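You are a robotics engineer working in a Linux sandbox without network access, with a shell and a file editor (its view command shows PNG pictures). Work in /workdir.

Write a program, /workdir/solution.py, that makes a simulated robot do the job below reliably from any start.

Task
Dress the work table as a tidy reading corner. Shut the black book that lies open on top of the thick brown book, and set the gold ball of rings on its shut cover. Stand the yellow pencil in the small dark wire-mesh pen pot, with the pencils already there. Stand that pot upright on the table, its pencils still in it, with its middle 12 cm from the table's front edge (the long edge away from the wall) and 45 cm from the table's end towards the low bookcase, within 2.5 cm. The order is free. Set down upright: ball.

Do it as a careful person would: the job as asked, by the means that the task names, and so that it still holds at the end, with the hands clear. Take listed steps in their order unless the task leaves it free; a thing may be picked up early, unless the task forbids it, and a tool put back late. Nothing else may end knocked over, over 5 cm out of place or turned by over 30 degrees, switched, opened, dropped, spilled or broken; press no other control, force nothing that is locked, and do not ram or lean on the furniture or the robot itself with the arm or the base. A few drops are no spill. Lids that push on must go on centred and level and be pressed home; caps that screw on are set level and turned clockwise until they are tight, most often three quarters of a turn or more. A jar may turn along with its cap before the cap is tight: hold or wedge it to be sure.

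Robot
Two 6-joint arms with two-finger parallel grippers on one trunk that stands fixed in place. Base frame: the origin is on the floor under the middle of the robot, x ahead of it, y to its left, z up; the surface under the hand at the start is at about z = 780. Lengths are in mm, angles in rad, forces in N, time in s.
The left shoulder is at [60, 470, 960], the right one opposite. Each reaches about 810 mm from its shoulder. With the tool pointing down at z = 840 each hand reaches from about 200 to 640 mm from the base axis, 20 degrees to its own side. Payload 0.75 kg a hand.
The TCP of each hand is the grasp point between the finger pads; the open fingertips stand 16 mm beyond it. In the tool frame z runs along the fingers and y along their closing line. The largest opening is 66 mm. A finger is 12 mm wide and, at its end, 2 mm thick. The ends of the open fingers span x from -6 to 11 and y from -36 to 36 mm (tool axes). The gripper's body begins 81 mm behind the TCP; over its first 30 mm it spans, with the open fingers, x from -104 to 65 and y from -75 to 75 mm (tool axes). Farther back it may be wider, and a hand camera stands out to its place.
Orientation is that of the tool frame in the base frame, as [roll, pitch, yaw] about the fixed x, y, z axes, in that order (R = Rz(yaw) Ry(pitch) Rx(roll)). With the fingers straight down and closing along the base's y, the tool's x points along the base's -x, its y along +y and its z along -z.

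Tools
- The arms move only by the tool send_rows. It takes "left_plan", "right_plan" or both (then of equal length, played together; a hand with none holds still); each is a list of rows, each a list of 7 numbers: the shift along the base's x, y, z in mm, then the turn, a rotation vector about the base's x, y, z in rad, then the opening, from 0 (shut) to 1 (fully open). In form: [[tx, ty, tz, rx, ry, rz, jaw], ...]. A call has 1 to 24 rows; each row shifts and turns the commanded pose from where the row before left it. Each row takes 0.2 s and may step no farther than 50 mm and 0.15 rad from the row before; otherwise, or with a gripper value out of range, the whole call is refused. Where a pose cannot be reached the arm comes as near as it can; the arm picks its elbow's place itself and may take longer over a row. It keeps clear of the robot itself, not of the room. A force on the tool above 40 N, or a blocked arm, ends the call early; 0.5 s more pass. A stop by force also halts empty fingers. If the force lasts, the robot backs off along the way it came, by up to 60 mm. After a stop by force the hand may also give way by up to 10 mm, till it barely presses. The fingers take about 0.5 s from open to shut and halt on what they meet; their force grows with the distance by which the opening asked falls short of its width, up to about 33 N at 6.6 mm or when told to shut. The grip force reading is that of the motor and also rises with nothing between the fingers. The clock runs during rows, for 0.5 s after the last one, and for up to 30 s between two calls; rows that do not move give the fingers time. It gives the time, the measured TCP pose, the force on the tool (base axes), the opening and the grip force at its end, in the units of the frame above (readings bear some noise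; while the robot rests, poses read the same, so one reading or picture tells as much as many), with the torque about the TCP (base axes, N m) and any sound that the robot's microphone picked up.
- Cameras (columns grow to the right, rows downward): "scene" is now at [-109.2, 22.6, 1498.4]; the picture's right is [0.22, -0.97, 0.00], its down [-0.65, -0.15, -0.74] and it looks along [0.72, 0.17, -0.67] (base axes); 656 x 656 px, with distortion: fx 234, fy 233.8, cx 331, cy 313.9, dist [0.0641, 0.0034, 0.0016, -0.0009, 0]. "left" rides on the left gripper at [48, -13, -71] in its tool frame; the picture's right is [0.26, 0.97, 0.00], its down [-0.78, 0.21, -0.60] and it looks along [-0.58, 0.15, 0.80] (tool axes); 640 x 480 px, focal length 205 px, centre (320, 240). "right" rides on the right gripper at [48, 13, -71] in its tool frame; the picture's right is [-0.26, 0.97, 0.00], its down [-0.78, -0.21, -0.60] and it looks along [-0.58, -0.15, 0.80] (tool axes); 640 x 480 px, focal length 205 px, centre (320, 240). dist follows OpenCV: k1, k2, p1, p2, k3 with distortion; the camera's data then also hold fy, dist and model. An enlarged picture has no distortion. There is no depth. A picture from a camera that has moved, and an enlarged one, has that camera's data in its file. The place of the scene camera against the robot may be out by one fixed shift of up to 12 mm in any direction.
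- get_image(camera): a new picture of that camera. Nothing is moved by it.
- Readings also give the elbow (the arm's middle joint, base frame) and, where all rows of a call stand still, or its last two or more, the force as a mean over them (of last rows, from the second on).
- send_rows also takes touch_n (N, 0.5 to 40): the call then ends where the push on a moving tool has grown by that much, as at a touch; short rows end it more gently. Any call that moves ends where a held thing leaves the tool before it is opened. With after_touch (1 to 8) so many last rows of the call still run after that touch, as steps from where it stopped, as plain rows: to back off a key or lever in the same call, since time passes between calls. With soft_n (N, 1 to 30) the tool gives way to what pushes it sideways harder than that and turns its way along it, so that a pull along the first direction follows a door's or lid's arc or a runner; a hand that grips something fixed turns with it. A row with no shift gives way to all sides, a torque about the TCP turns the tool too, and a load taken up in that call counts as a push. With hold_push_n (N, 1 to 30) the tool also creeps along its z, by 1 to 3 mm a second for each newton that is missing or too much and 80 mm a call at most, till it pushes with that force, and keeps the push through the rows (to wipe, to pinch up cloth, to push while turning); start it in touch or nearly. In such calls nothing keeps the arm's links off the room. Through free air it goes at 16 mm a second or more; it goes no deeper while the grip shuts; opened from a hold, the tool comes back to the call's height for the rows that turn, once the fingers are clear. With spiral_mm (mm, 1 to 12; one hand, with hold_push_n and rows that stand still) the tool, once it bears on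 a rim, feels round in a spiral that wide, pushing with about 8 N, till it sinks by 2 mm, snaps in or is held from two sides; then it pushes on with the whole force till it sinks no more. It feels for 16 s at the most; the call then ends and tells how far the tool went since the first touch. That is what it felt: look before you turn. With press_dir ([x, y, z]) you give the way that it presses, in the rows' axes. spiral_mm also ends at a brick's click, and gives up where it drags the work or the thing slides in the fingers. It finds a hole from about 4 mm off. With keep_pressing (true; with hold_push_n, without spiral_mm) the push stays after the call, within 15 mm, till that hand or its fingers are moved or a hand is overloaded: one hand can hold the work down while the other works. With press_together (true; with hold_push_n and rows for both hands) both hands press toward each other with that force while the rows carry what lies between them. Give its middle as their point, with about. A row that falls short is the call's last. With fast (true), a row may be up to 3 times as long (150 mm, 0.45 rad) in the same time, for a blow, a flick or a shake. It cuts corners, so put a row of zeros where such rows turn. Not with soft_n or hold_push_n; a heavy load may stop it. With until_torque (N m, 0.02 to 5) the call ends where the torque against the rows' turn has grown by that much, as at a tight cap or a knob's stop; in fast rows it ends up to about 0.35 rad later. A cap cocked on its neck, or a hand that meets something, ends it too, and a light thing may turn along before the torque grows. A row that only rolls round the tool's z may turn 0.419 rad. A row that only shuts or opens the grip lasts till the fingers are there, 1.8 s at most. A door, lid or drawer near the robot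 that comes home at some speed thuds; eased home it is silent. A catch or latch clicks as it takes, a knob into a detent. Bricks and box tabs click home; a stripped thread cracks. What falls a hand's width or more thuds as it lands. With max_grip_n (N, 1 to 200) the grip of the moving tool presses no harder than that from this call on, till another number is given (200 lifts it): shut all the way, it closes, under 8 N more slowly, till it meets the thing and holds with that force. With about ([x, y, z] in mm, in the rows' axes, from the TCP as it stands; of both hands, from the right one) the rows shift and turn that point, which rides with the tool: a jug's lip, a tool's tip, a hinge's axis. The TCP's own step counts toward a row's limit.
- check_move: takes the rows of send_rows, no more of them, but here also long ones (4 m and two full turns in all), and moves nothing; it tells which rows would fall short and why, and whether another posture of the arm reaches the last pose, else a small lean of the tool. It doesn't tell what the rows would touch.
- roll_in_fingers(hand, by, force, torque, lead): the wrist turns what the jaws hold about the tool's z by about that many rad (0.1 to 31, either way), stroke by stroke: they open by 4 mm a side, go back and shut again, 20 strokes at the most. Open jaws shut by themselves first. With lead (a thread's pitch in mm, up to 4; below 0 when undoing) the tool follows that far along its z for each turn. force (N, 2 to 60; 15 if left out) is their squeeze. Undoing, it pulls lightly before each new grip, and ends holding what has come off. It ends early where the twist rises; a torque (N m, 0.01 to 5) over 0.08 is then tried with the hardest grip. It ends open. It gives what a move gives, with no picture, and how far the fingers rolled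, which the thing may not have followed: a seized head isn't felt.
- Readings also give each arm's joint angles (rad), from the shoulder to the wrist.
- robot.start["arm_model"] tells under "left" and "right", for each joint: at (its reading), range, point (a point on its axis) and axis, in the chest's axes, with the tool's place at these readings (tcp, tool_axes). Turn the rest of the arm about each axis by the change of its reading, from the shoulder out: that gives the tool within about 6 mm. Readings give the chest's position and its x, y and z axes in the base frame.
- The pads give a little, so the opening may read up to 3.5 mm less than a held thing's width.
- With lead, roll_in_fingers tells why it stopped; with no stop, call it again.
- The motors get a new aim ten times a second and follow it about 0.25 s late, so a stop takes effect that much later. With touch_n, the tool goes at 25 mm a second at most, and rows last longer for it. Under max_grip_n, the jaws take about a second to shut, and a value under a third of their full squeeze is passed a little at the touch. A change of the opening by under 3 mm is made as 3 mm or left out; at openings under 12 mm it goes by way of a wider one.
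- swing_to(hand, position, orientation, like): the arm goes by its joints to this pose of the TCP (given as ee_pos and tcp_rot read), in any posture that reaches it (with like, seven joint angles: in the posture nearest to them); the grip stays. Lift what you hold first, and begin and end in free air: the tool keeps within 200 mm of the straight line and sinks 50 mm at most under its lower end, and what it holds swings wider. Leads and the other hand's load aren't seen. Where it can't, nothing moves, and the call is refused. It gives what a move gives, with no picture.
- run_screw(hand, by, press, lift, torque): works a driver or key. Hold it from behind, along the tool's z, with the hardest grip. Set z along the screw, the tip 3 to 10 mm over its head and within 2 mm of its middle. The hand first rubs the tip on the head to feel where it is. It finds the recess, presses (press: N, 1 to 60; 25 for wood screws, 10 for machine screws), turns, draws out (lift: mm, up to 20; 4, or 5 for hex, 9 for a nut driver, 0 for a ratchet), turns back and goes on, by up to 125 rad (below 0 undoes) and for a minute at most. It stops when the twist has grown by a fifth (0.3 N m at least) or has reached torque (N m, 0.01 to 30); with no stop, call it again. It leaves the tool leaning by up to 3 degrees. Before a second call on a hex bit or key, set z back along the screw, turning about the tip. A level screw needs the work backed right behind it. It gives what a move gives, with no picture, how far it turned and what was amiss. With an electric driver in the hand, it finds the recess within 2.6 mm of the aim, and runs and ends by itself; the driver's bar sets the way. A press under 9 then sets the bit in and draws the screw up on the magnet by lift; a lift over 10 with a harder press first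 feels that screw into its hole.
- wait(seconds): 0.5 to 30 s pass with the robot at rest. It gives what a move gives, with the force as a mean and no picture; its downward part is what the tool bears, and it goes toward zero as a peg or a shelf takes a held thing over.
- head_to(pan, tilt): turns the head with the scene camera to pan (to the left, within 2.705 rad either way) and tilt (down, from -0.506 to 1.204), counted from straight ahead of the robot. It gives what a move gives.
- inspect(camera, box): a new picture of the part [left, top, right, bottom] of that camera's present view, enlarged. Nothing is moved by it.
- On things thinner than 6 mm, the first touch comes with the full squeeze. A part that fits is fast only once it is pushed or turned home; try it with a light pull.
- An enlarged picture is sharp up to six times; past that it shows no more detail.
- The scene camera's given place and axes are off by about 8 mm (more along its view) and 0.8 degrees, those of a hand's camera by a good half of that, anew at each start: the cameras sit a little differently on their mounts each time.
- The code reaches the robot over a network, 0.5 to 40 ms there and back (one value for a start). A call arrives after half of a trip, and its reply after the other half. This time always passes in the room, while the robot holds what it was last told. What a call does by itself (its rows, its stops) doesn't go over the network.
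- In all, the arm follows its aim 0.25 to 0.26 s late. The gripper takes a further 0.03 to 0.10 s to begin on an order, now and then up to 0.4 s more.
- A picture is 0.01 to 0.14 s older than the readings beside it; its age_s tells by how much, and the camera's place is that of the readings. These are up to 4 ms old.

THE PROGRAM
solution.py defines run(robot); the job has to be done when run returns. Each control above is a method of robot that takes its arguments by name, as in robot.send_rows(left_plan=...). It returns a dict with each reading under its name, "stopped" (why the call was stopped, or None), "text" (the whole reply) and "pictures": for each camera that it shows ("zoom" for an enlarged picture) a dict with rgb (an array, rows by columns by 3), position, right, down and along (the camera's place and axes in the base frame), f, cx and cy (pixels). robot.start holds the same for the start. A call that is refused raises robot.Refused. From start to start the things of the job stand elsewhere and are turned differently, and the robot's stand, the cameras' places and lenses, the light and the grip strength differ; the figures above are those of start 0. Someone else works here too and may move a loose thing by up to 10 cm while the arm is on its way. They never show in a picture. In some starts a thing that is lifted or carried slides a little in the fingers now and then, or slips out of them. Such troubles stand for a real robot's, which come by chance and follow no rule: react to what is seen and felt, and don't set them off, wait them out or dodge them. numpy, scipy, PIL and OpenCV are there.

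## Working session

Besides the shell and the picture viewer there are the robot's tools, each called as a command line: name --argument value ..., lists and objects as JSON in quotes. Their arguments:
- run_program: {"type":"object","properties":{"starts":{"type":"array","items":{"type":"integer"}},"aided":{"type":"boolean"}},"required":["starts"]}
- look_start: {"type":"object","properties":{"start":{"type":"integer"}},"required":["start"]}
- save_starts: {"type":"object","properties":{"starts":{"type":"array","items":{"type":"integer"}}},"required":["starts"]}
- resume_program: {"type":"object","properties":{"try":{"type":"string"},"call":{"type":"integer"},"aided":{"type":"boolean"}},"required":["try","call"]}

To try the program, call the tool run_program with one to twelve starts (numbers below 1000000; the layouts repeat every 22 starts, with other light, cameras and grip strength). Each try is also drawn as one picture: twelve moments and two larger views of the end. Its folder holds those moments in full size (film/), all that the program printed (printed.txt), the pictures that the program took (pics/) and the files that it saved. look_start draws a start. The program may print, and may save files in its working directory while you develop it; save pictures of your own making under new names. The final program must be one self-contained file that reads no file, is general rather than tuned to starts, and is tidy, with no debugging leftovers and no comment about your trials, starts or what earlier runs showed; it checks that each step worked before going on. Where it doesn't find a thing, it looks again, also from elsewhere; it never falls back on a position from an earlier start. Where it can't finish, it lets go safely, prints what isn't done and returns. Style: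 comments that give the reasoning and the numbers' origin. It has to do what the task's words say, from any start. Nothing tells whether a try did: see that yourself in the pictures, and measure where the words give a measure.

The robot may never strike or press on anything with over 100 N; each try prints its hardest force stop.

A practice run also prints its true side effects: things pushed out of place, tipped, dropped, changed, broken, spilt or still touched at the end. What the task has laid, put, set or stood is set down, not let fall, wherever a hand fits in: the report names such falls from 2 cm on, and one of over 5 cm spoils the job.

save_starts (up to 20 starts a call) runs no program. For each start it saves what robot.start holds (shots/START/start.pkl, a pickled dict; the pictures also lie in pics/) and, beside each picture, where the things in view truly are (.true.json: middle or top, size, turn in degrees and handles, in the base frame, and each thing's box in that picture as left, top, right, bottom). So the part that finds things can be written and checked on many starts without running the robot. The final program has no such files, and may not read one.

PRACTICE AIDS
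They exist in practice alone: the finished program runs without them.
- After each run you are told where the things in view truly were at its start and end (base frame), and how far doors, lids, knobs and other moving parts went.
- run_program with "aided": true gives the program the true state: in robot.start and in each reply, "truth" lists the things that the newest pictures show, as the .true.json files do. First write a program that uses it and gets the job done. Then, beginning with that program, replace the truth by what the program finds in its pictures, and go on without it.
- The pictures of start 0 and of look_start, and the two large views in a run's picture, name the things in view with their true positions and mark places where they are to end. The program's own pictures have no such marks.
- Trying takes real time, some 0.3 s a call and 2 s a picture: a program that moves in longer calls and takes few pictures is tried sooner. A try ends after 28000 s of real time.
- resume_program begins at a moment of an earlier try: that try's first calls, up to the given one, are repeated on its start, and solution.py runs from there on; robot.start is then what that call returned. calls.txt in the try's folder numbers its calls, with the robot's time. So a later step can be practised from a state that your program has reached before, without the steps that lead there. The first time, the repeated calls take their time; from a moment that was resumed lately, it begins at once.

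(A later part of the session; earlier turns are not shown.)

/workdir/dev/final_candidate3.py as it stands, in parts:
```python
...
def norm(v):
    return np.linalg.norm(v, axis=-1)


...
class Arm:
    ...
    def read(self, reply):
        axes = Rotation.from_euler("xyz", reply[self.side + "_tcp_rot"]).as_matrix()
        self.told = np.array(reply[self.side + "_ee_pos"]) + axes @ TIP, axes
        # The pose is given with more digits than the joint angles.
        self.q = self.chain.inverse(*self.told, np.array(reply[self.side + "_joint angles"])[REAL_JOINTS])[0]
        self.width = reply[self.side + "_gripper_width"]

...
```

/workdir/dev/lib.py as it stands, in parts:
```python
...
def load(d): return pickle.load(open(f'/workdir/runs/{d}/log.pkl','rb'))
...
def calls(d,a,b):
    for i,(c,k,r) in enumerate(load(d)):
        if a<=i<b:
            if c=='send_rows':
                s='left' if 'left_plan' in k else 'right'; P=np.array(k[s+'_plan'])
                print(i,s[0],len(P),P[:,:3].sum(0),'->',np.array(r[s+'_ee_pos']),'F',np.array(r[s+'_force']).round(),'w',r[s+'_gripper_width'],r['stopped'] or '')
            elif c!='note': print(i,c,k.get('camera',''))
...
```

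View /workdir/pics/b.png

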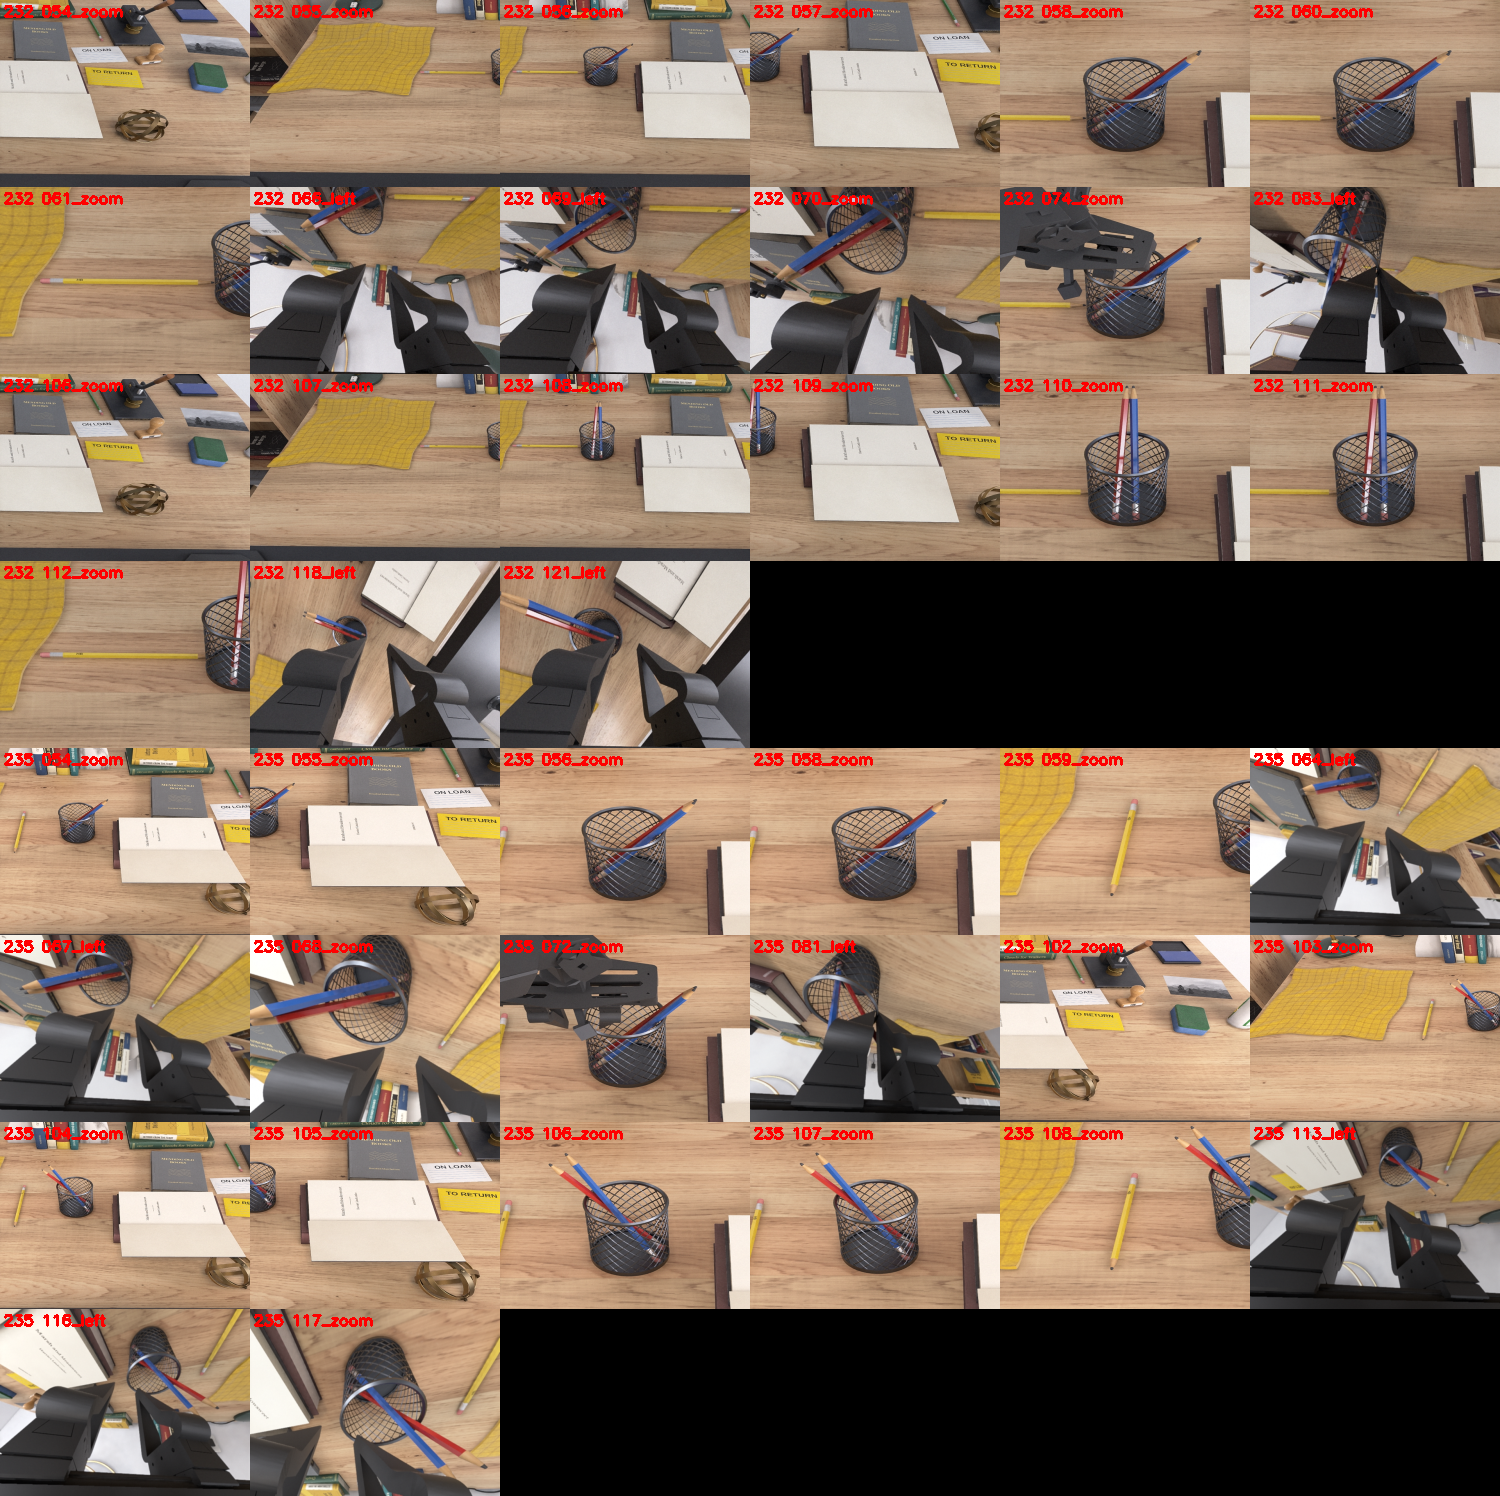

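```bash
cd /workdir && ./mk full
```

```text
ok 2106 lines
```

run_program --starts '[232,235]' --aided false

```text
start 232: the program ran to its end; ended at 382 s after 237 calls; force stops 0; side effects: none; picture: runs/035_start232/film.png
truly, at the start (base frame, mm): pencil middle [548.0, 130.0, 784.0], turned -90.0 degrees; pen pot middle [530.0, 0.0, 829.0], turned -90.0 degrees; cover of marsh and meadowsweet middle [346.0, -199.0, 834.0], turned to 185.0 degrees (shut 0.0, open 185.0); ring ball ornament middle [317.0, -394.0, 829.0], turned -48.0 degrees; book middle [479.0, -200.0, 825.0], turned -91.0 degrees; work table top top [616.0, -150.0, 780.0], turned -90.0 degrees; pencil middle [520.0, -16.0, 857.0], turned -91.0 degrees; pencil middle [533.0, -17.0, 856.0], turned -99.0 degrees; pages of marsh and meadowsweet middle [477.0, -200.0, 833.0], turned to -0.0 degrees (shut 0.0, open 180.0); cover of the far side of the moor middle [474.0, -200.0, 819.0], turned to -0.0 degrees (shut 0.0, open 185.0); inner swivel ring middle [317.0, -394.0, 829.0], turned to -0.0 degrees (shut 0.0, open 360.0); middle swivel ring middle [317.0, -394.0, 829.0], turned to 0.0 degrees (shut 0.0, open 360.0); outer swivel ring middle [317.0, -394.0, 829.0], turned to -0.0 degrees (shut 0.0, open 360.0); pages of the far side of the moor middle [468.0, -200.0, 809.0], turned to -0.0 degrees (shut 0.0, open 180.0); book middle [470.0, -200.0, 790.0], turned -90.0 degrees
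truly, at the end (base frame, mm): pencil middle [314.0, 85.0, 856.0], turned 82.0 degrees; pen pot middle [326.0, 98.0, 829.0], turned -92.0 degrees; cover of marsh and meadowsweet middle [489.0, -214.0, 837.0], turned to -0.0 degrees (shut 0.0, open 185.0); ring ball ornament middle [486.0, -210.0, 887.0], turned -124.0 degrees; book middle [486.0, -214.0, 825.0], turned -88.0 degrees; work table top top [616.0, -150.0, 780.0], turned -90.0 degrees; sponge middle [520.0, -625.0, 796.0]; loan card middle [530.0, -410.0, 781.0], turned -96.0 degrees; inner swivel ring middle [486.0, -210.0, 887.0], turned to -0.0 degrees (shut 0.0, open 360.0); middle swivel ring middle [486.0, -210.0, 887.0], turned to 0.0 degrees (shut 0.0, open 360.0); outer swivel ring middle [486.0, -210.0, 887.0], turned to -0.0 degrees (shut 0.0, open 360.0); spray bottle middle [530.0, -775.0, 915.0], turned 110.0 degrees; rubber stamp middle [605.0, -515.0, 819.0], turned -78.0 degrees
truly, parts that move: cover of marsh and meadowsweet turns from 0 (shut) to 185 (open) degrees: 185 at the start, -0 to 185 on the way, -0 at the end; pages of marsh and meadowsweet turns from 0 (shut) to 180 (open) degrees: -0 at the start, -0 to -0 on the way, -0 at the end; cover of the far side of the moor turns from 0 (shut) to 185 (open) degrees: -0 at the start, -0 to -0 on the way, -0 at the end; inner swivel ring turns from 0 (shut) to 360 (open) degrees: -0 at the start, -0 to -0 on the way, -0 at the end; middle swivel ring turns from 0 (shut) to 360 (open) degrees: 0 at the start, 0 to 0 on the way, 0 at the end; outer swivel ring turns from 0 (shut) to 360 (open) degrees: -0 at the start, -0 to -0 on the way, -0 at the end; pages of the far side of the moor turns from 0 (shut) to 180 (open) degrees: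 -0 at the start, -0 to -0 on the way, -0 at the end; lamp shade turns from 0 (shut) to 55 (open) degrees: -0 at the start, -0 to -0 on the way, -0 at the end
The reading corner is dressed.

start 235: the program ran to its end; ended at 316 s after 211 calls; force stops 0; side effects: none; picture: runs/035_start235/film.png
truly, at the start (base frame, mm): pencil middle [540.0, 188.0, 784.0], turned 180.0 degrees; pen pot middle [530.0, 50.0, 829.0], turned -90.0 degrees; cover of marsh and meadowsweet middle [350.0, -151.0, 859.0], turned to 163.2 degrees (shut 0.0, open 185.0); ring ball ornament middle [280.0, -246.0, 828.0], turned 68.0 degrees; book middle [479.0, -151.0, 825.0], turned -90.0 degrees; work table top top [616.0, -100.0, 780.0], turned -90.0 degrees; inner swivel ring middle [280.0, -246.0, 828.0], turned to -0.0 degrees (shut 0.0, open 360.0); middle swivel ring middle [280.0, -246.0, 828.0], turned to -0.0 degrees (shut 0.0, open 360.0); outer swivel ring middle [280.0, -246.0, 828.0], turned to -0.0 degrees (shut 0.0, open 360.0); pages of marsh and meadowsweet middle [477.0, -151.0, 833.0], turned to -0.0 degrees (shut 0.0, open 180.0); cover of the far side of the moor middle [474.0, -150.0, 819.0], turned to -0.0 degrees (shut 0.0, open 185.0); pages of the far side of the moor middle [468.0, -150.0, 809.0], turned to -0.0 degrees (shut 0.0, open 180.0); book middle [470.0, -150.0, 790.0], turned -90.0 degrees; pencil middle [520.0, 34.0, 857.0], turned -91.0 degrees; loan card middle [530.0, -360.0, 781.0], turned -96.0 degrees; pencil middle [533.0, 33.0, 856.0], turned -99.0 degrees
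truly, at the end (base frame, mm): pencil middle [343.0, 124.0, 862.0], turned -113.0 degrees; pen pot middle [327.0, 146.0, 829.0], turned -82.0 degrees; cover of marsh and meadowsweet middle [485.0, -145.0, 837.0], turned to -0.0 degrees (shut 0.0, open 185.0); ring ball ornament middle [481.0, -145.0, 887.0], turned 69.0 degrees; book middle [482.0, -145.0, 825.0], turned -91.0 degrees; work table top top [616.0, -100.0, 780.0], turned -90.0 degrees; spray bottle trigger middle [543.0, -759.0, 1005.0], turned to -0.0 degrees (shut 0.0, open 20.0); spray bottle middle [530.0, -725.0, 915.0], turned 110.0 degrees; sponge middle [520.0, -575.0, 796.0]; rubber stamp middle [605.0, -465.0, 819.0], turned -78.0 degrees; loan card middle [530.0, -360.0, 781.0], turned -96.0 degrees; pencil middle [332.0, 130.0, 856.0], turned -91.0 degrees; pencil middle [319.0, 129.0, 857.0], turned -84.0 degrees; embosser lever middle [715.0, -465.0, 916.0], turned to -0.0 degrees (shut 0.0, open 34.0)
truly, parts that move: cover of marsh and meadowsweet turns from 0 (shut) to 185 (open) degrees: 163.2 at the start, -0 to 163.2 on the way, -0 at the end; inner swivel ring turns from 0 (shut) to 360 (open) degrees: -0 at the start, -0 to -0 on the way, -0 at the end; middle swivel ring turns from 0 (shut) to 360 (open) degrees: -0 at the start, -0 to -0 on the way, -0 at the end; outer swivel ring turns from 0 (shut) to 360 (open) degrees: -0 at the start, -0 to -0 on the way, -0 at the end; pages of marsh and meadowsweet turns from 0 (shut) to 180 (open) degrees: -0 at the start, -0 to -0 on the way, -0 at the end; cover of the far side of the moor turns from 0 (shut) to 185 (open) degrees: -0 at the start, -0 to -0 on the way, -0 at the end; pages of the far side of the moor turns from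 0 (shut) to 180 (open) degrees: -0 at the start, -0 to -0 on the way, -0 at the end; pages of mending old books turns from 0 (shut) to 180 (open) degrees: -0 at the start, -0 to -0 on the way, -0 at the end
The reading corner is dressed.
```

```bash
cd /workdir && cat > solution.py <<'E'
def run(robot):
    s=robot.start
    print(s.get("stopped"), s["left_ee_pos"], s["left_tcp_rot"], s["left_force"], s["left_wrist_torque"], s["left_joint angles"])
E
cat > dev/r11.py <<'E'
exec(open('/workdir/dev/lib.py').read())
import re
for d in sys.argv[1:]:
    t=open(f'/workdir/runs/{d}/dev.txt').read(); m=re.search(r'(\d+) touch_down (.*)',t); n=int(m.group(1))
    print(d,re.search(r'plan_pot.*',t).group(0),m.group(2))
    calls(d,n-9,n)
E
python dev/r11.py 035_start232 035_start235; python - <<'E'
exec(open('/workdir/dev/lib.py').read())
import re
for p in sorted(glob.glob('/workdir/runs/0[23][0-9]_*/dev.txt')):
    d=p.split('/')[-2]
    if d[:3] in('026','027','028','024','020'): continue
    t=open(p).read(); L=load(d); out=[]
    for m in re.finditer(r'(\d+) touch_down (.*)',t):
        n=int(m.group(1)); F=[max(norm(r['left_force']),norm(r['right_force'])) for c,k,r in L[n-6:n] if c=='send_rows']; out.append(int(max(F)))
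    print(d[4:],out,end='; ')
E
```

```text
035_start232 plan_pot left [1.31, -0.4, -1.0, 0.0] 1.2 [ 1.9 -0.6  1.4] 1.1
71 l 1 [-2.1 -0.6  6.4] -> [535.6  39.1 885.2] F [ 15. -14.  -5.] w 4.5 
72 l 22 [-208.8  102.1   -3.6] -> [328.4 139.2 905.2] F [  9. -14.  -3.] w 4.1 
73 l 2 [0. 0. 0.] -> [327.6 140.  904.8] F [  8. -13.  -5.] w 4.1 
74 get_image left
75 l 10 [ -3.4  -0.4 -39.7] -> [325.2 138.3 881. ] F [ 0. -0.  6.] w 4.1 
76 l 1 [ 0.4 -0.8 -4.3] -> [324.5 138.9 874.7] F [-2.  4.  3.] w 4.1 
77 l 3 [ 0.4 -0.2 -8.1] -> [326.8 137.1 870.4] F [ 1.  0. 10.] w 4.1 
78 l 2 [-2.   0.9 -3.4] -> [327.1 137.4 869.4] F [ 0.  1. 10.] w 4.1 
79 l 1 [ 4.8 -2.5 11.3] -> [327.1 137.6 869.4] F [-5.  8. -1.] w 4.1 
035_start235 plan_pot left [1.57, -0.4, 1.0, 0.0] 0.5 [0.7 0.5 0.5] 0.1
64 l 1 [ 2.2 -3.   5.8] -> [532.2  88.2 888.5] F [-5.  4. -4.] w 3.6 
65 l 23 [-218.7   99.6   -5.3] -> [317.1 185.5 897.2] F [  8. -12.  -3.] w 3.6 
66 l 2 [0. 0. 0.] -> [316.4 186.1 896.3] F [  8. -11.  -3.] w 3.6 
67 get_image left
68 l 7 [ -0.3   1.6 -26.7] -> [316.4 184.1 882.4] F [ 1. -3.  6.] w 3.2 
69 l 1 [ 0.   1.8 -4.7] -> [315.8 185.4 878.3] F [ 0. -2.  5.] w 3.2 
70 l 4 [ 0.6  0.8 -9.6] -> [316.5 185.6 870.7] F [-0. -3. 14.] w 3.2 
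71 l 1 [-0.1  0.5 -2.5] -> [317.1 185.9 870.3] F [-2.  1. 13.] w 3.2 
72 l 1 [ 1.6 -2.8  9.4] -> [317.2 186.6 870.2] F [-3.  7. -1.] w 3.2 
start23 [12, 19, 10, 24]; start26 [27, 29, 29, 9]; start28 [15, 26, 26, 14]; start29 [23, 18, 18, 22]; start49 [12, 17, 11, 18]; start32 [12, 18, 14, 12, 23, 22]; start33 [16, 10, 20, 19, 16]; start35 [14, 22, 22, 23, 23, 29]; start37 [11, 16, 18, 18]; start39 [29, 13, 18, 12]; start40 [30, 20, 16, 9]; start42 [15, 16, 12, 29]; start43 [12, 21, 18, 29]; start110 [12, 23, 23, 19]; start112 [25, 22, 22, 19]; start113 [16, 17, 12, 25]; start115 [15, 24, 26, 14]; start118 [14, 17, 13, 15, 16, 14]; start119 [13, 19, 14, 22]; start122 [22, 14, 13, 26]; start124 [14, 16, 22, 29]; start126 [14, 29, 29, 20]; start129 [14, 17, 13, 19]; start137 [13, 28, 28, 18]; start159 [18, 32, 25, 15]; start200 [29, 19, 19, 11]; start232 [10, 22, 22, 21]; start235 [13, 18, 18, 18]; 
```

resume_program --try "034_start232" --call 74

```text
start 232: the program ran to its end; ended at 96 s after 0 calls; force stops 0; side effects: pen pot is still touched; picture: runs/036_start232/film.png
truly, at the start (base frame, mm): pencil middle [548.0, 130.0, 784.0], turned -90.0 degrees; pen pot middle [530.0, 0.0, 829.0], turned -90.0 degrees; cover of marsh and meadowsweet middle [346.0, -199.0, 834.0], turned to 185.0 degrees (shut 0.0, open 185.0); ring ball ornament middle [317.0, -394.0, 829.0], turned -48.0 degrees; book middle [479.0, -200.0, 825.0], turned -91.0 degrees; work table top top [616.0, -150.0, 780.0], turned -90.0 degrees; pencil middle [520.0, -16.0, 857.0], turned -91.0 degrees; pencil middle [533.0, -17.0, 856.0], turned -99.0 degrees; pages of marsh and meadowsweet middle [477.0, -200.0, 833.0], turned to -0.0 degrees (shut 0.0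, open 180.0); cover of the far side of the moor middle [474.0, -200.0, 819.0], turned to -0.0 degrees (shut 0.0, open 185.0); outer swivel ring middle [317.0, -394.0, 829.0], turned to -0.0 degrees (shut 0.0, open 360.0); middle swivel ring middle [317.0, -394.0, 829.0], turned to 0.0 degrees (shut 0.0, open 360.0); inner swivel ring middle [317.0, -394.0, 829.0], turned to -0.0 degrees (shut 0.0, open 360.0); pages of the far side of the moor middle [468.0, -200.0, 809.0], turned to -0.0 degrees (shut 0.0, open 180.0); book middle [470.0, -200.0, 790.0], turned -90.0 degrees
truly, at the end (base frame, mm): pencil middle [548.0, 130.0, 784.0], turned -90.0 degrees; pen pot middle [329.0, 93.0, 829.0], turned -93.0 degrees; cover of marsh and meadowsweet middle [346.0, -199.0, 834.0], turned to 185.0 degrees (shut 0.0, open 185.0); ring ball ornament middle [317.0, -394.0, 829.0], turned -48.0 degrees; book middle [479.0, -200.0, 825.0], turned -91.0 degrees; work table top top [616.0, -150.0, 780.0], turned -90.0 degrees; pencil middle [339.0, 81.0, 857.0], turned -33.0 degrees; pencil middle [336.0, 70.0, 861.0], turned -20.0 degrees; outer swivel ring middle [317.0, -394.0, 829.0], turned to -0.0 degrees (shut 0.0, open 360.0); middle swivel ring middle [317.0, -394.0, 829.0], turned to 0.0 degrees (shut 0.0, open 360.0); inner swivel ring middle [317.0, -394.0, 829.0], turned to -0.0 degrees (shut 0.0, open 360.0); pages of marsh and meadowsweet middle [477.0, -200.0, 833.0], turned to -0.0 degrees (shut 0.0, open 180.0); pages of the far side of the moor middle [468.0, -200.0, 809.0], turned to -0.0 degrees (shut 0.0, open 180.0); cover of the far side of the moor middle [474.0, -200.0, 819.0], turned to -0.0 degrees (shut 0.0, open 185.0); book middle [470.0, -200.0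, 790.0], turned -90.0 degrees; microfibre cloth middle [626.0, 376.0, 783.0], its own corners [[456.0, 555.0, 783.0], [452.0, 228.0, 786.0], [778.0, 212.0, 783.0], [781.0, 536.0, 789.0]], 100% lying open
truly, parts that move: cover of marsh and meadowsweet turns from 0 (shut) to 185 (open) degrees: 185 at the start, 185 to 185 on the way, 185 at the end; pages of marsh and meadowsweet turns from 0 (shut) to 180 (open) degrees: -0 at the start, -0 to -0 on the way, -0 at the end; cover of the far side of the moor turns from 0 (shut) to 185 (open) degrees: -0 at the start, -0 to -0 on the way, -0 at the end; outer swivel ring turns from 0 (shut) to 360 (open) degrees: -0 at the start, -0 to -0 on the way, -0 at the end; middle swivel ring turns from 0 (shut) to 360 (open) degrees: 0 at the start, 0 to 0 on the way, 0 at the end; inner swivel ring turns from 0 (shut) to 360 (open) degrees: -0 at the start, -0 to -0 on the way, -0 at the end; pages of the far side of the moor turns from 0 (shut) to 180 (open) degrees: -0 at the start, -0 to -0 on the way, -0 at the end; pages of the orchard diary turns from 0 (shut) to 180 (open) degrees: -0 at the start, -0 to -0 on the way, -0 at the end
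None [336.0, 134.4, 880.6] [-3.079, 0.595, 2.939] [0.0, 5.6, 33.5] [0.34, 0.13, 0.35] [1.059, 0.201, 0.0, 2.084, -0.822, 0.546, 1.485]
```

resume_program --try "034_start232" --call 69

```text
start 232: the program ran to its end; ended at 89 s after 0 calls; force stops 0; side effects: pen pot is still touched; picture: runs/037_start232/film.png
truly, at the start (base frame, mm): pencil middle [548.0, 130.0, 784.0], turned -90.0 degrees; pen pot middle [530.0, 0.0, 829.0], turned -90.0 degrees; cover of marsh and meadowsweet middle [346.0, -199.0, 834.0], turned to 185.0 degrees (shut 0.0, open 185.0); ring ball ornament middle [317.0, -394.0, 829.0], turned -48.0 degrees; book middle [479.0, -200.0, 825.0], turned -91.0 degrees; work table top top [616.0, -150.0, 780.0], turned -90.0 degrees; pencil middle [520.0, -16.0, 857.0], turned -91.0 degrees; pencil middle [533.0, -17.0, 856.0], turned -99.0 degrees; pages of marsh and meadowsweet middle [477.0, -200.0, 833.0], turned to -0.0 degrees (shut 0.0, open 180.0); cover of the far side of the moor middle [474.0, -200.0, 819.0], turned to -0.0 degrees (shut 0.0, open 185.0); middle swivel ring middle [317.0, -394.0, 829.0], turned to 0.0 degrees (shut 0.0, open 360.0); inner swivel ring middle [317.0, -394.0, 829.0], turned to -0.0 degrees (shut 0.0, open 360.0); outer swivel ring middle [317.0, -394.0, 829.0], turned to -0.0 degrees (shut 0.0, open 360.0); pages of the far side of the moor middle [468.0, -200.0, 809.0], turned to -0.0 degrees (shut 0.0, open 180.0); book middle [470.0, -200.0, 790.0], turned -90.0 degrees
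truly, at the end (base frame, mm): pencil middle [548.0, 130.0, 784.0], turned -90.0 degrees; pen pot middle [334.0, 103.0, 851.0], turned -91.0 degrees; cover of marsh and meadowsweet middle [346.0, -199.0, 834.0], turned to 185.0 degrees (shut 0.0, open 185.0); ring ball ornament middle [317.0, -394.0, 829.0], turned -48.0 degrees; book middle [479.0, -200.0, 825.0], turned -91.0 degrees; work table top top [616.0, -150.0, 780.0], turned -90.0 degrees; pencil middle [342.0, 91.0, 879.0], turned -36.0 degrees; pencil middle [339.0, 80.0, 883.0], turned -23.0 degrees; middle swivel ring middle [317.0, -394.0, 829.0], turned to 0.0 degrees (shut 0.0, open 360.0); inner swivel ring middle [317.0, -394.0, 829.0], turned to -0.0 degrees (shut 0.0, open 360.0); outer swivel ring middle [317.0, -394.0, 829.0], turned to -0.0 degrees (shut 0.0, open 360.0); pages of marsh and meadowsweet middle [477.0, -200.0, 833.0], turned to -0.0 degrees (shut 0.0, open 180.0); cover of the far side of the moor middle [474.0, -200.0, 819.0], turned to -0.0 degrees (shut 0.0, open 185.0); pages of the far side of the moor middle [468.0, -200.0, 809.0], turned to -0.0 degrees (shut 0.0, open 180.0); book middle [470.0, -200.0, 790.0], turned -90.0 degrees; microfibre cloth middle [626.0, 376.0, 783.0], its own corners [[456.0, 555.0, 783.0], [452.0, 228.0, 786.0], [778.0, 212.0, 783.0], [781.0, 536.0, 789.0]], 100% lying open
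truly, parts that move: cover of marsh and meadowsweet turns from 0 (shut) to 185 (open) degrees: 185 at the start, 185 to 185 on the way, 185 at the end; pages of marsh and meadowsweet turns from 0 (shut) to 180 (open) degrees: -0 at the start, -0 to -0 on the way, -0 at the end; cover of the far side of the moor turns from 0 (shut) to 185 (open) degrees: -0 at the start, -0 to -0 on the way, -0 at the end; middle swivel ring turns from 0 (shut) to 360 (open) degrees: 0 at the start, 0 to 0 on the way, 0 at the end; inner swivel ring turns from 0 (shut) to 360 (open) degrees: -0 at the start, -0 to -0 on the way, -0 at the end; outer swivel ring turns from 0 (shut) to 360 (open) degrees: -0 at the start, -0 to -0 on the way, -0 at the end; pages of the far side of the moor turns from 0 (shut) to 180 (open) degrees: -0 at the start, -0 to -0 on the way, -0 at the end; pages of the orchard diary turns from 0 (shut) to 180 (open) degrees: -0 at the start, -0 to -0 on the way, -0 at the end
None [334.7, 144.4, 904.7] [-3.105, 0.595, 2.936] [4.0, -4.5, -9.1] [-0.2, -0.08, -0.21] [1.058, 0.133, 0.0, 2.079, -0.75, 0.621, 1.393]
```

resume_program --try "034_start232" --call 73

```text
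start 232: the program ran to its end; ended at 94 s after 0 calls; force stops 0; side effects: pen pot is still touched; picture: runs/038_start232/film.png
truly, at the start (base frame, mm): pencil middle [548.0, 130.0, 784.0], turned -90.0 degrees; pen pot middle [530.0, 0.0, 829.0], turned -90.0 degrees; cover of marsh and meadowsweet middle [346.0, -199.0, 834.0], turned to 185.0 degrees (shut 0.0, open 185.0); ring ball ornament middle [317.0, -394.0, 829.0], turned -48.0 degrees; book middle [479.0, -200.0, 825.0], turned -91.0 degrees; work table top top [616.0, -150.0, 780.0], turned -90.0 degrees; pencil middle [520.0, -16.0, 857.0], turned -91.0 degrees; pencil middle [533.0, -17.0, 856.0], turned -99.0 degrees; pages of marsh and meadowsweet middle [477.0, -200.0, 833.0], turned to -0.0 degrees (shut 0.0, open 180.0); cover of the far side of the moor middle [474.0, -200.0, 819.0], turned to -0.0 degrees (shut 0.0, open 185.0); middle swivel ring middle [317.0, -394.0, 829.0], turned to 0.0 degrees (shut 0.0, open 360.0); inner swivel ring middle [317.0, -394.0, 829.0], turned to -0.0 degrees (shut 0.0, open 360.0); outer swivel ring middle [317.0, -394.0, 829.0], turned to -0.0 degrees (shut 0.0, open 360.0); pages of the far side of the moor middle [468.0, -200.0, 809.0], turned to -0.0 degrees (shut 0.0, open 180.0); book middle [470.0, -200.0, 790.0], turned -90.0 degrees
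truly, at the end (base frame, mm): pencil middle [548.0, 130.0, 784.0], turned -90.0 degrees; pen pot middle [330.0, 95.0, 831.0], turned -91.0 degrees; cover of marsh and meadowsweet middle [346.0, -199.0, 834.0], turned to 185.0 degrees (shut 0.0, open 185.0); ring ball ornament middle [317.0, -394.0, 829.0], turned -48.0 degrees; book middle [479.0, -200.0, 825.0], turned -91.0 degrees; work table top top [616.0, -150.0, 780.0], turned -90.0 degrees; pencil middle [340.0, 84.0, 858.0], turned -29.0 degrees; pencil middle [338.0, 73.0, 863.0], turned -16.0 degrees; middle swivel ring middle [317.0, -394.0, 829.0], turned to 0.0 degrees (shut 0.0, open 360.0); inner swivel ring middle [317.0, -394.0, 829.0], turned to -0.0 degrees (shut 0.0, open 360.0); outer swivel ring middle [317.0, -394.0, 829.0], turned to -0.0 degrees (shut 0.0, open 360.0); pages of marsh and meadowsweet middle [477.0, -200.0, 833.0], turned to -0.0 degrees (shut 0.0, open 180.0); pages of the far side of the moor middle [468.0, -200.0, 809.0], turned to -0.0 degrees (shut 0.0, open 180.0); cover of the far side of the moor middle [474.0, -200.0, 819.0], turned to -0.0 degrees (shut 0.0, open 185.0); book middle [470.0, -200.0, 790.0], turned -90.0 degrees; microfibre cloth middle [626.0, 376.0, 783.0], its own corners [[456.0, 555.0, 783.0], [452.0, 228.0, 786.0], [778.0, 212.0, 783.0], [781.0, 536.0, 789.0]], 100% lying open
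truly, parts that move: cover of marsh and meadowsweet turns from 0 (shut) to 185 (open) degrees: 185 at the start, 185 to 185 on the way, 185 at the end; pages of marsh and meadowsweet turns from 0 (shut) to 180 (open) degrees: -0 at the start, -0 to -0 on the way, -0 at the end; cover of the far side of the moor turns from 0 (shut) to 185 (open) degrees: -0 at the start, -0 to -0 on the way, -0 at the end; middle swivel ring turns from 0 (shut) to 360 (open) degrees: 0 at the start, 0 to 0 on the way, 0 at the end; inner swivel ring turns from 0 (shut) to 360 (open) degrees: -0 at the start, -0 to -0 on the way, -0 at the end; outer swivel ring turns from 0 (shut) to 360 (open) degrees: -0 at the start, -0 to -0 on the way, -0 at the end; pages of the far side of the moor turns from 0 (shut) to 180 (open) degrees: -0 at the start, -0 to -0 on the way, -0 at the end
None [335.0, 138.0, 881.7] [-3.093, 0.579, 2.937] [1.3, 3.6, 20.6] [0.18, 0.04, 0.28] [1.056, 0.195, 0.0, 2.079, -0.784, 0.569, 1.447]
```

resume_program --try "034_start235" --call 68

```text
start 235: the program ran to its end; ended at 86 s after 0 calls; force stops 0; side effects: red pencil was pushed out of place; blue pencil was pushed out of place; pen pot is still touched; red pencil is still touched; blue pencil is still touched; picture: runs/039_start235/film.png
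truly, at the start (base frame, mm): pencil middle [540.0, 188.0, 784.0], turned 180.0 degrees; pen pot middle [530.0, 50.0, 829.0], turned -90.0 degrees; cover of marsh and meadowsweet middle [350.0, -151.0, 859.0], turned to 163.2 degrees (shut 0.0, open 185.0); ring ball ornament middle [280.0, -246.0, 828.0], turned 68.0 degrees; book middle [479.0, -151.0, 825.0], turned -90.0 degrees; work table top top [616.0, -100.0, 780.0], turned -90.0 degrees; inner swivel ring middle [280.0, -246.0, 828.0], turned to -0.0 degrees (shut 0.0, open 360.0); middle swivel ring middle [280.0, -246.0, 828.0], turned to -0.0 degrees (shut 0.0, open 360.0); outer swivel ring middle [280.0, -246.0, 828.0], turned to -0.0 degrees (shut 0.0, open 360.0); pages of marsh and meadowsweet middle [477.0, -151.0, 833.0], turned to -0.0 degrees (shut 0.0, open 180.0); cover of the far side of the moor middle [474.0, -150.0, 819.0], turned to -0.0 degrees (shut 0.0, open 185.0); pages of the far side of the moor middle [468.0, -150.0, 809.0], turned to -0.0 degrees (shut 0.0, open 180.0); book middle [470.0, -150.0, 790.0], turned -90.0 degrees; pencil middle [520.0, 34.0, 857.0], turned -91.0 degrees; loan card middle [530.0, -360.0, 781.0], turned -96.0 degrees; pencil middle [533.0, 33.0, 856.0], turned -99.0 degrees
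truly, at the end (base frame, mm): pencil middle [540.0, 188.0, 784.0], turned 180.0 degrees; pen pot middle [332.0, 143.0, 852.0], turned -84.0 degrees; cover of marsh and meadowsweet middle [350.0, -151.0, 859.0], turned to 163.2 degrees (shut 0.0, open 185.0); ring ball ornament middle [280.0, -246.0, 828.0], turned 68.0 degrees; book middle [479.0, -151.0, 825.0], turned -90.0 degrees; work table top top [616.0, -100.0, 780.0], turned -90.0 degrees; pencil middle [337.0, 159.0, 879.0], turned 85.0 degrees; pencil middle [322.0, 133.0, 892.0], turned 95.0 degrees; spray bottle trigger middle [543.0, -759.0, 1005.0], turned to -0.0 degrees (shut 0.0, open 20.0); pages of marsh and meadowsweet middle [477.0, -151.0, 833.0], turned to -0.0 degrees (shut 0.0, open 180.0); cover of the far side of the moor middle [474.0, -150.0, 819.0], turned to -0.0 degrees (shut 0.0, open 185.0); pages of the far side of the moor middle [468.0, -150.0, 809.0], turned to -0.0 degrees (shut 0.0, open 180.0); book middle [470.0, -150.0, 790.0], turned -90.0 degrees; spray bottle middle [530.0, -725.0, 915.0], turned 110.0 degrees; sponge middle [520.0, -575.0, 796.0]; inner swivel ring middle [280.0, -246.0, 828.0], turned to -0.0 degrees (shut 0.0, open 360.0)
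truly, parts that move: cover of marsh and meadowsweet turns from 0 (shut) to 185 (open) degrees: 163.2 at the start, 163.2 to 163.2 on the way, 163.2 at the end; inner swivel ring turns from 0 (shut) to 360 (open) degrees: -0 at the start, -0 to -0 on the way, -0 at the end; middle swivel ring turns from 0 (shut) to 360 (open) degrees: -0 at the start, -0 to -0 on the way, -0 at the end; outer swivel ring turns from 0 (shut) to 360 (open) degrees: -0 at the start, -0 to -0 on the way, -0 at the end; pages of marsh and meadowsweet turns from 0 (shut) to 180 (open) degrees: -0 at the start, -0 to -0 on the way, -0 at the end; cover of the far side of the moor turns from 0 (shut) to 185 (open) degrees: -0 at the start, -0 to -0 on the way, -0 at the end; pages of the far side of the moor turns from 0 (shut) to 180 (open) degrees: -0 at the start, -0 to -0 on the way, -0 at the end; pages of mending old books turns from 0 (shut) to 180 (open) degrees: -0 at the start, -0 to -0 on the way, -0 at the end
None [320.6, 182.5, 904.4] [-3.065, 0.386, -3.086] [8.6, -11.3, -3.7] [0.06, 0.11, 0.08] [0.981, 0.077, 0.0, 2.079, -0.422, 0.761, 1.295]
```

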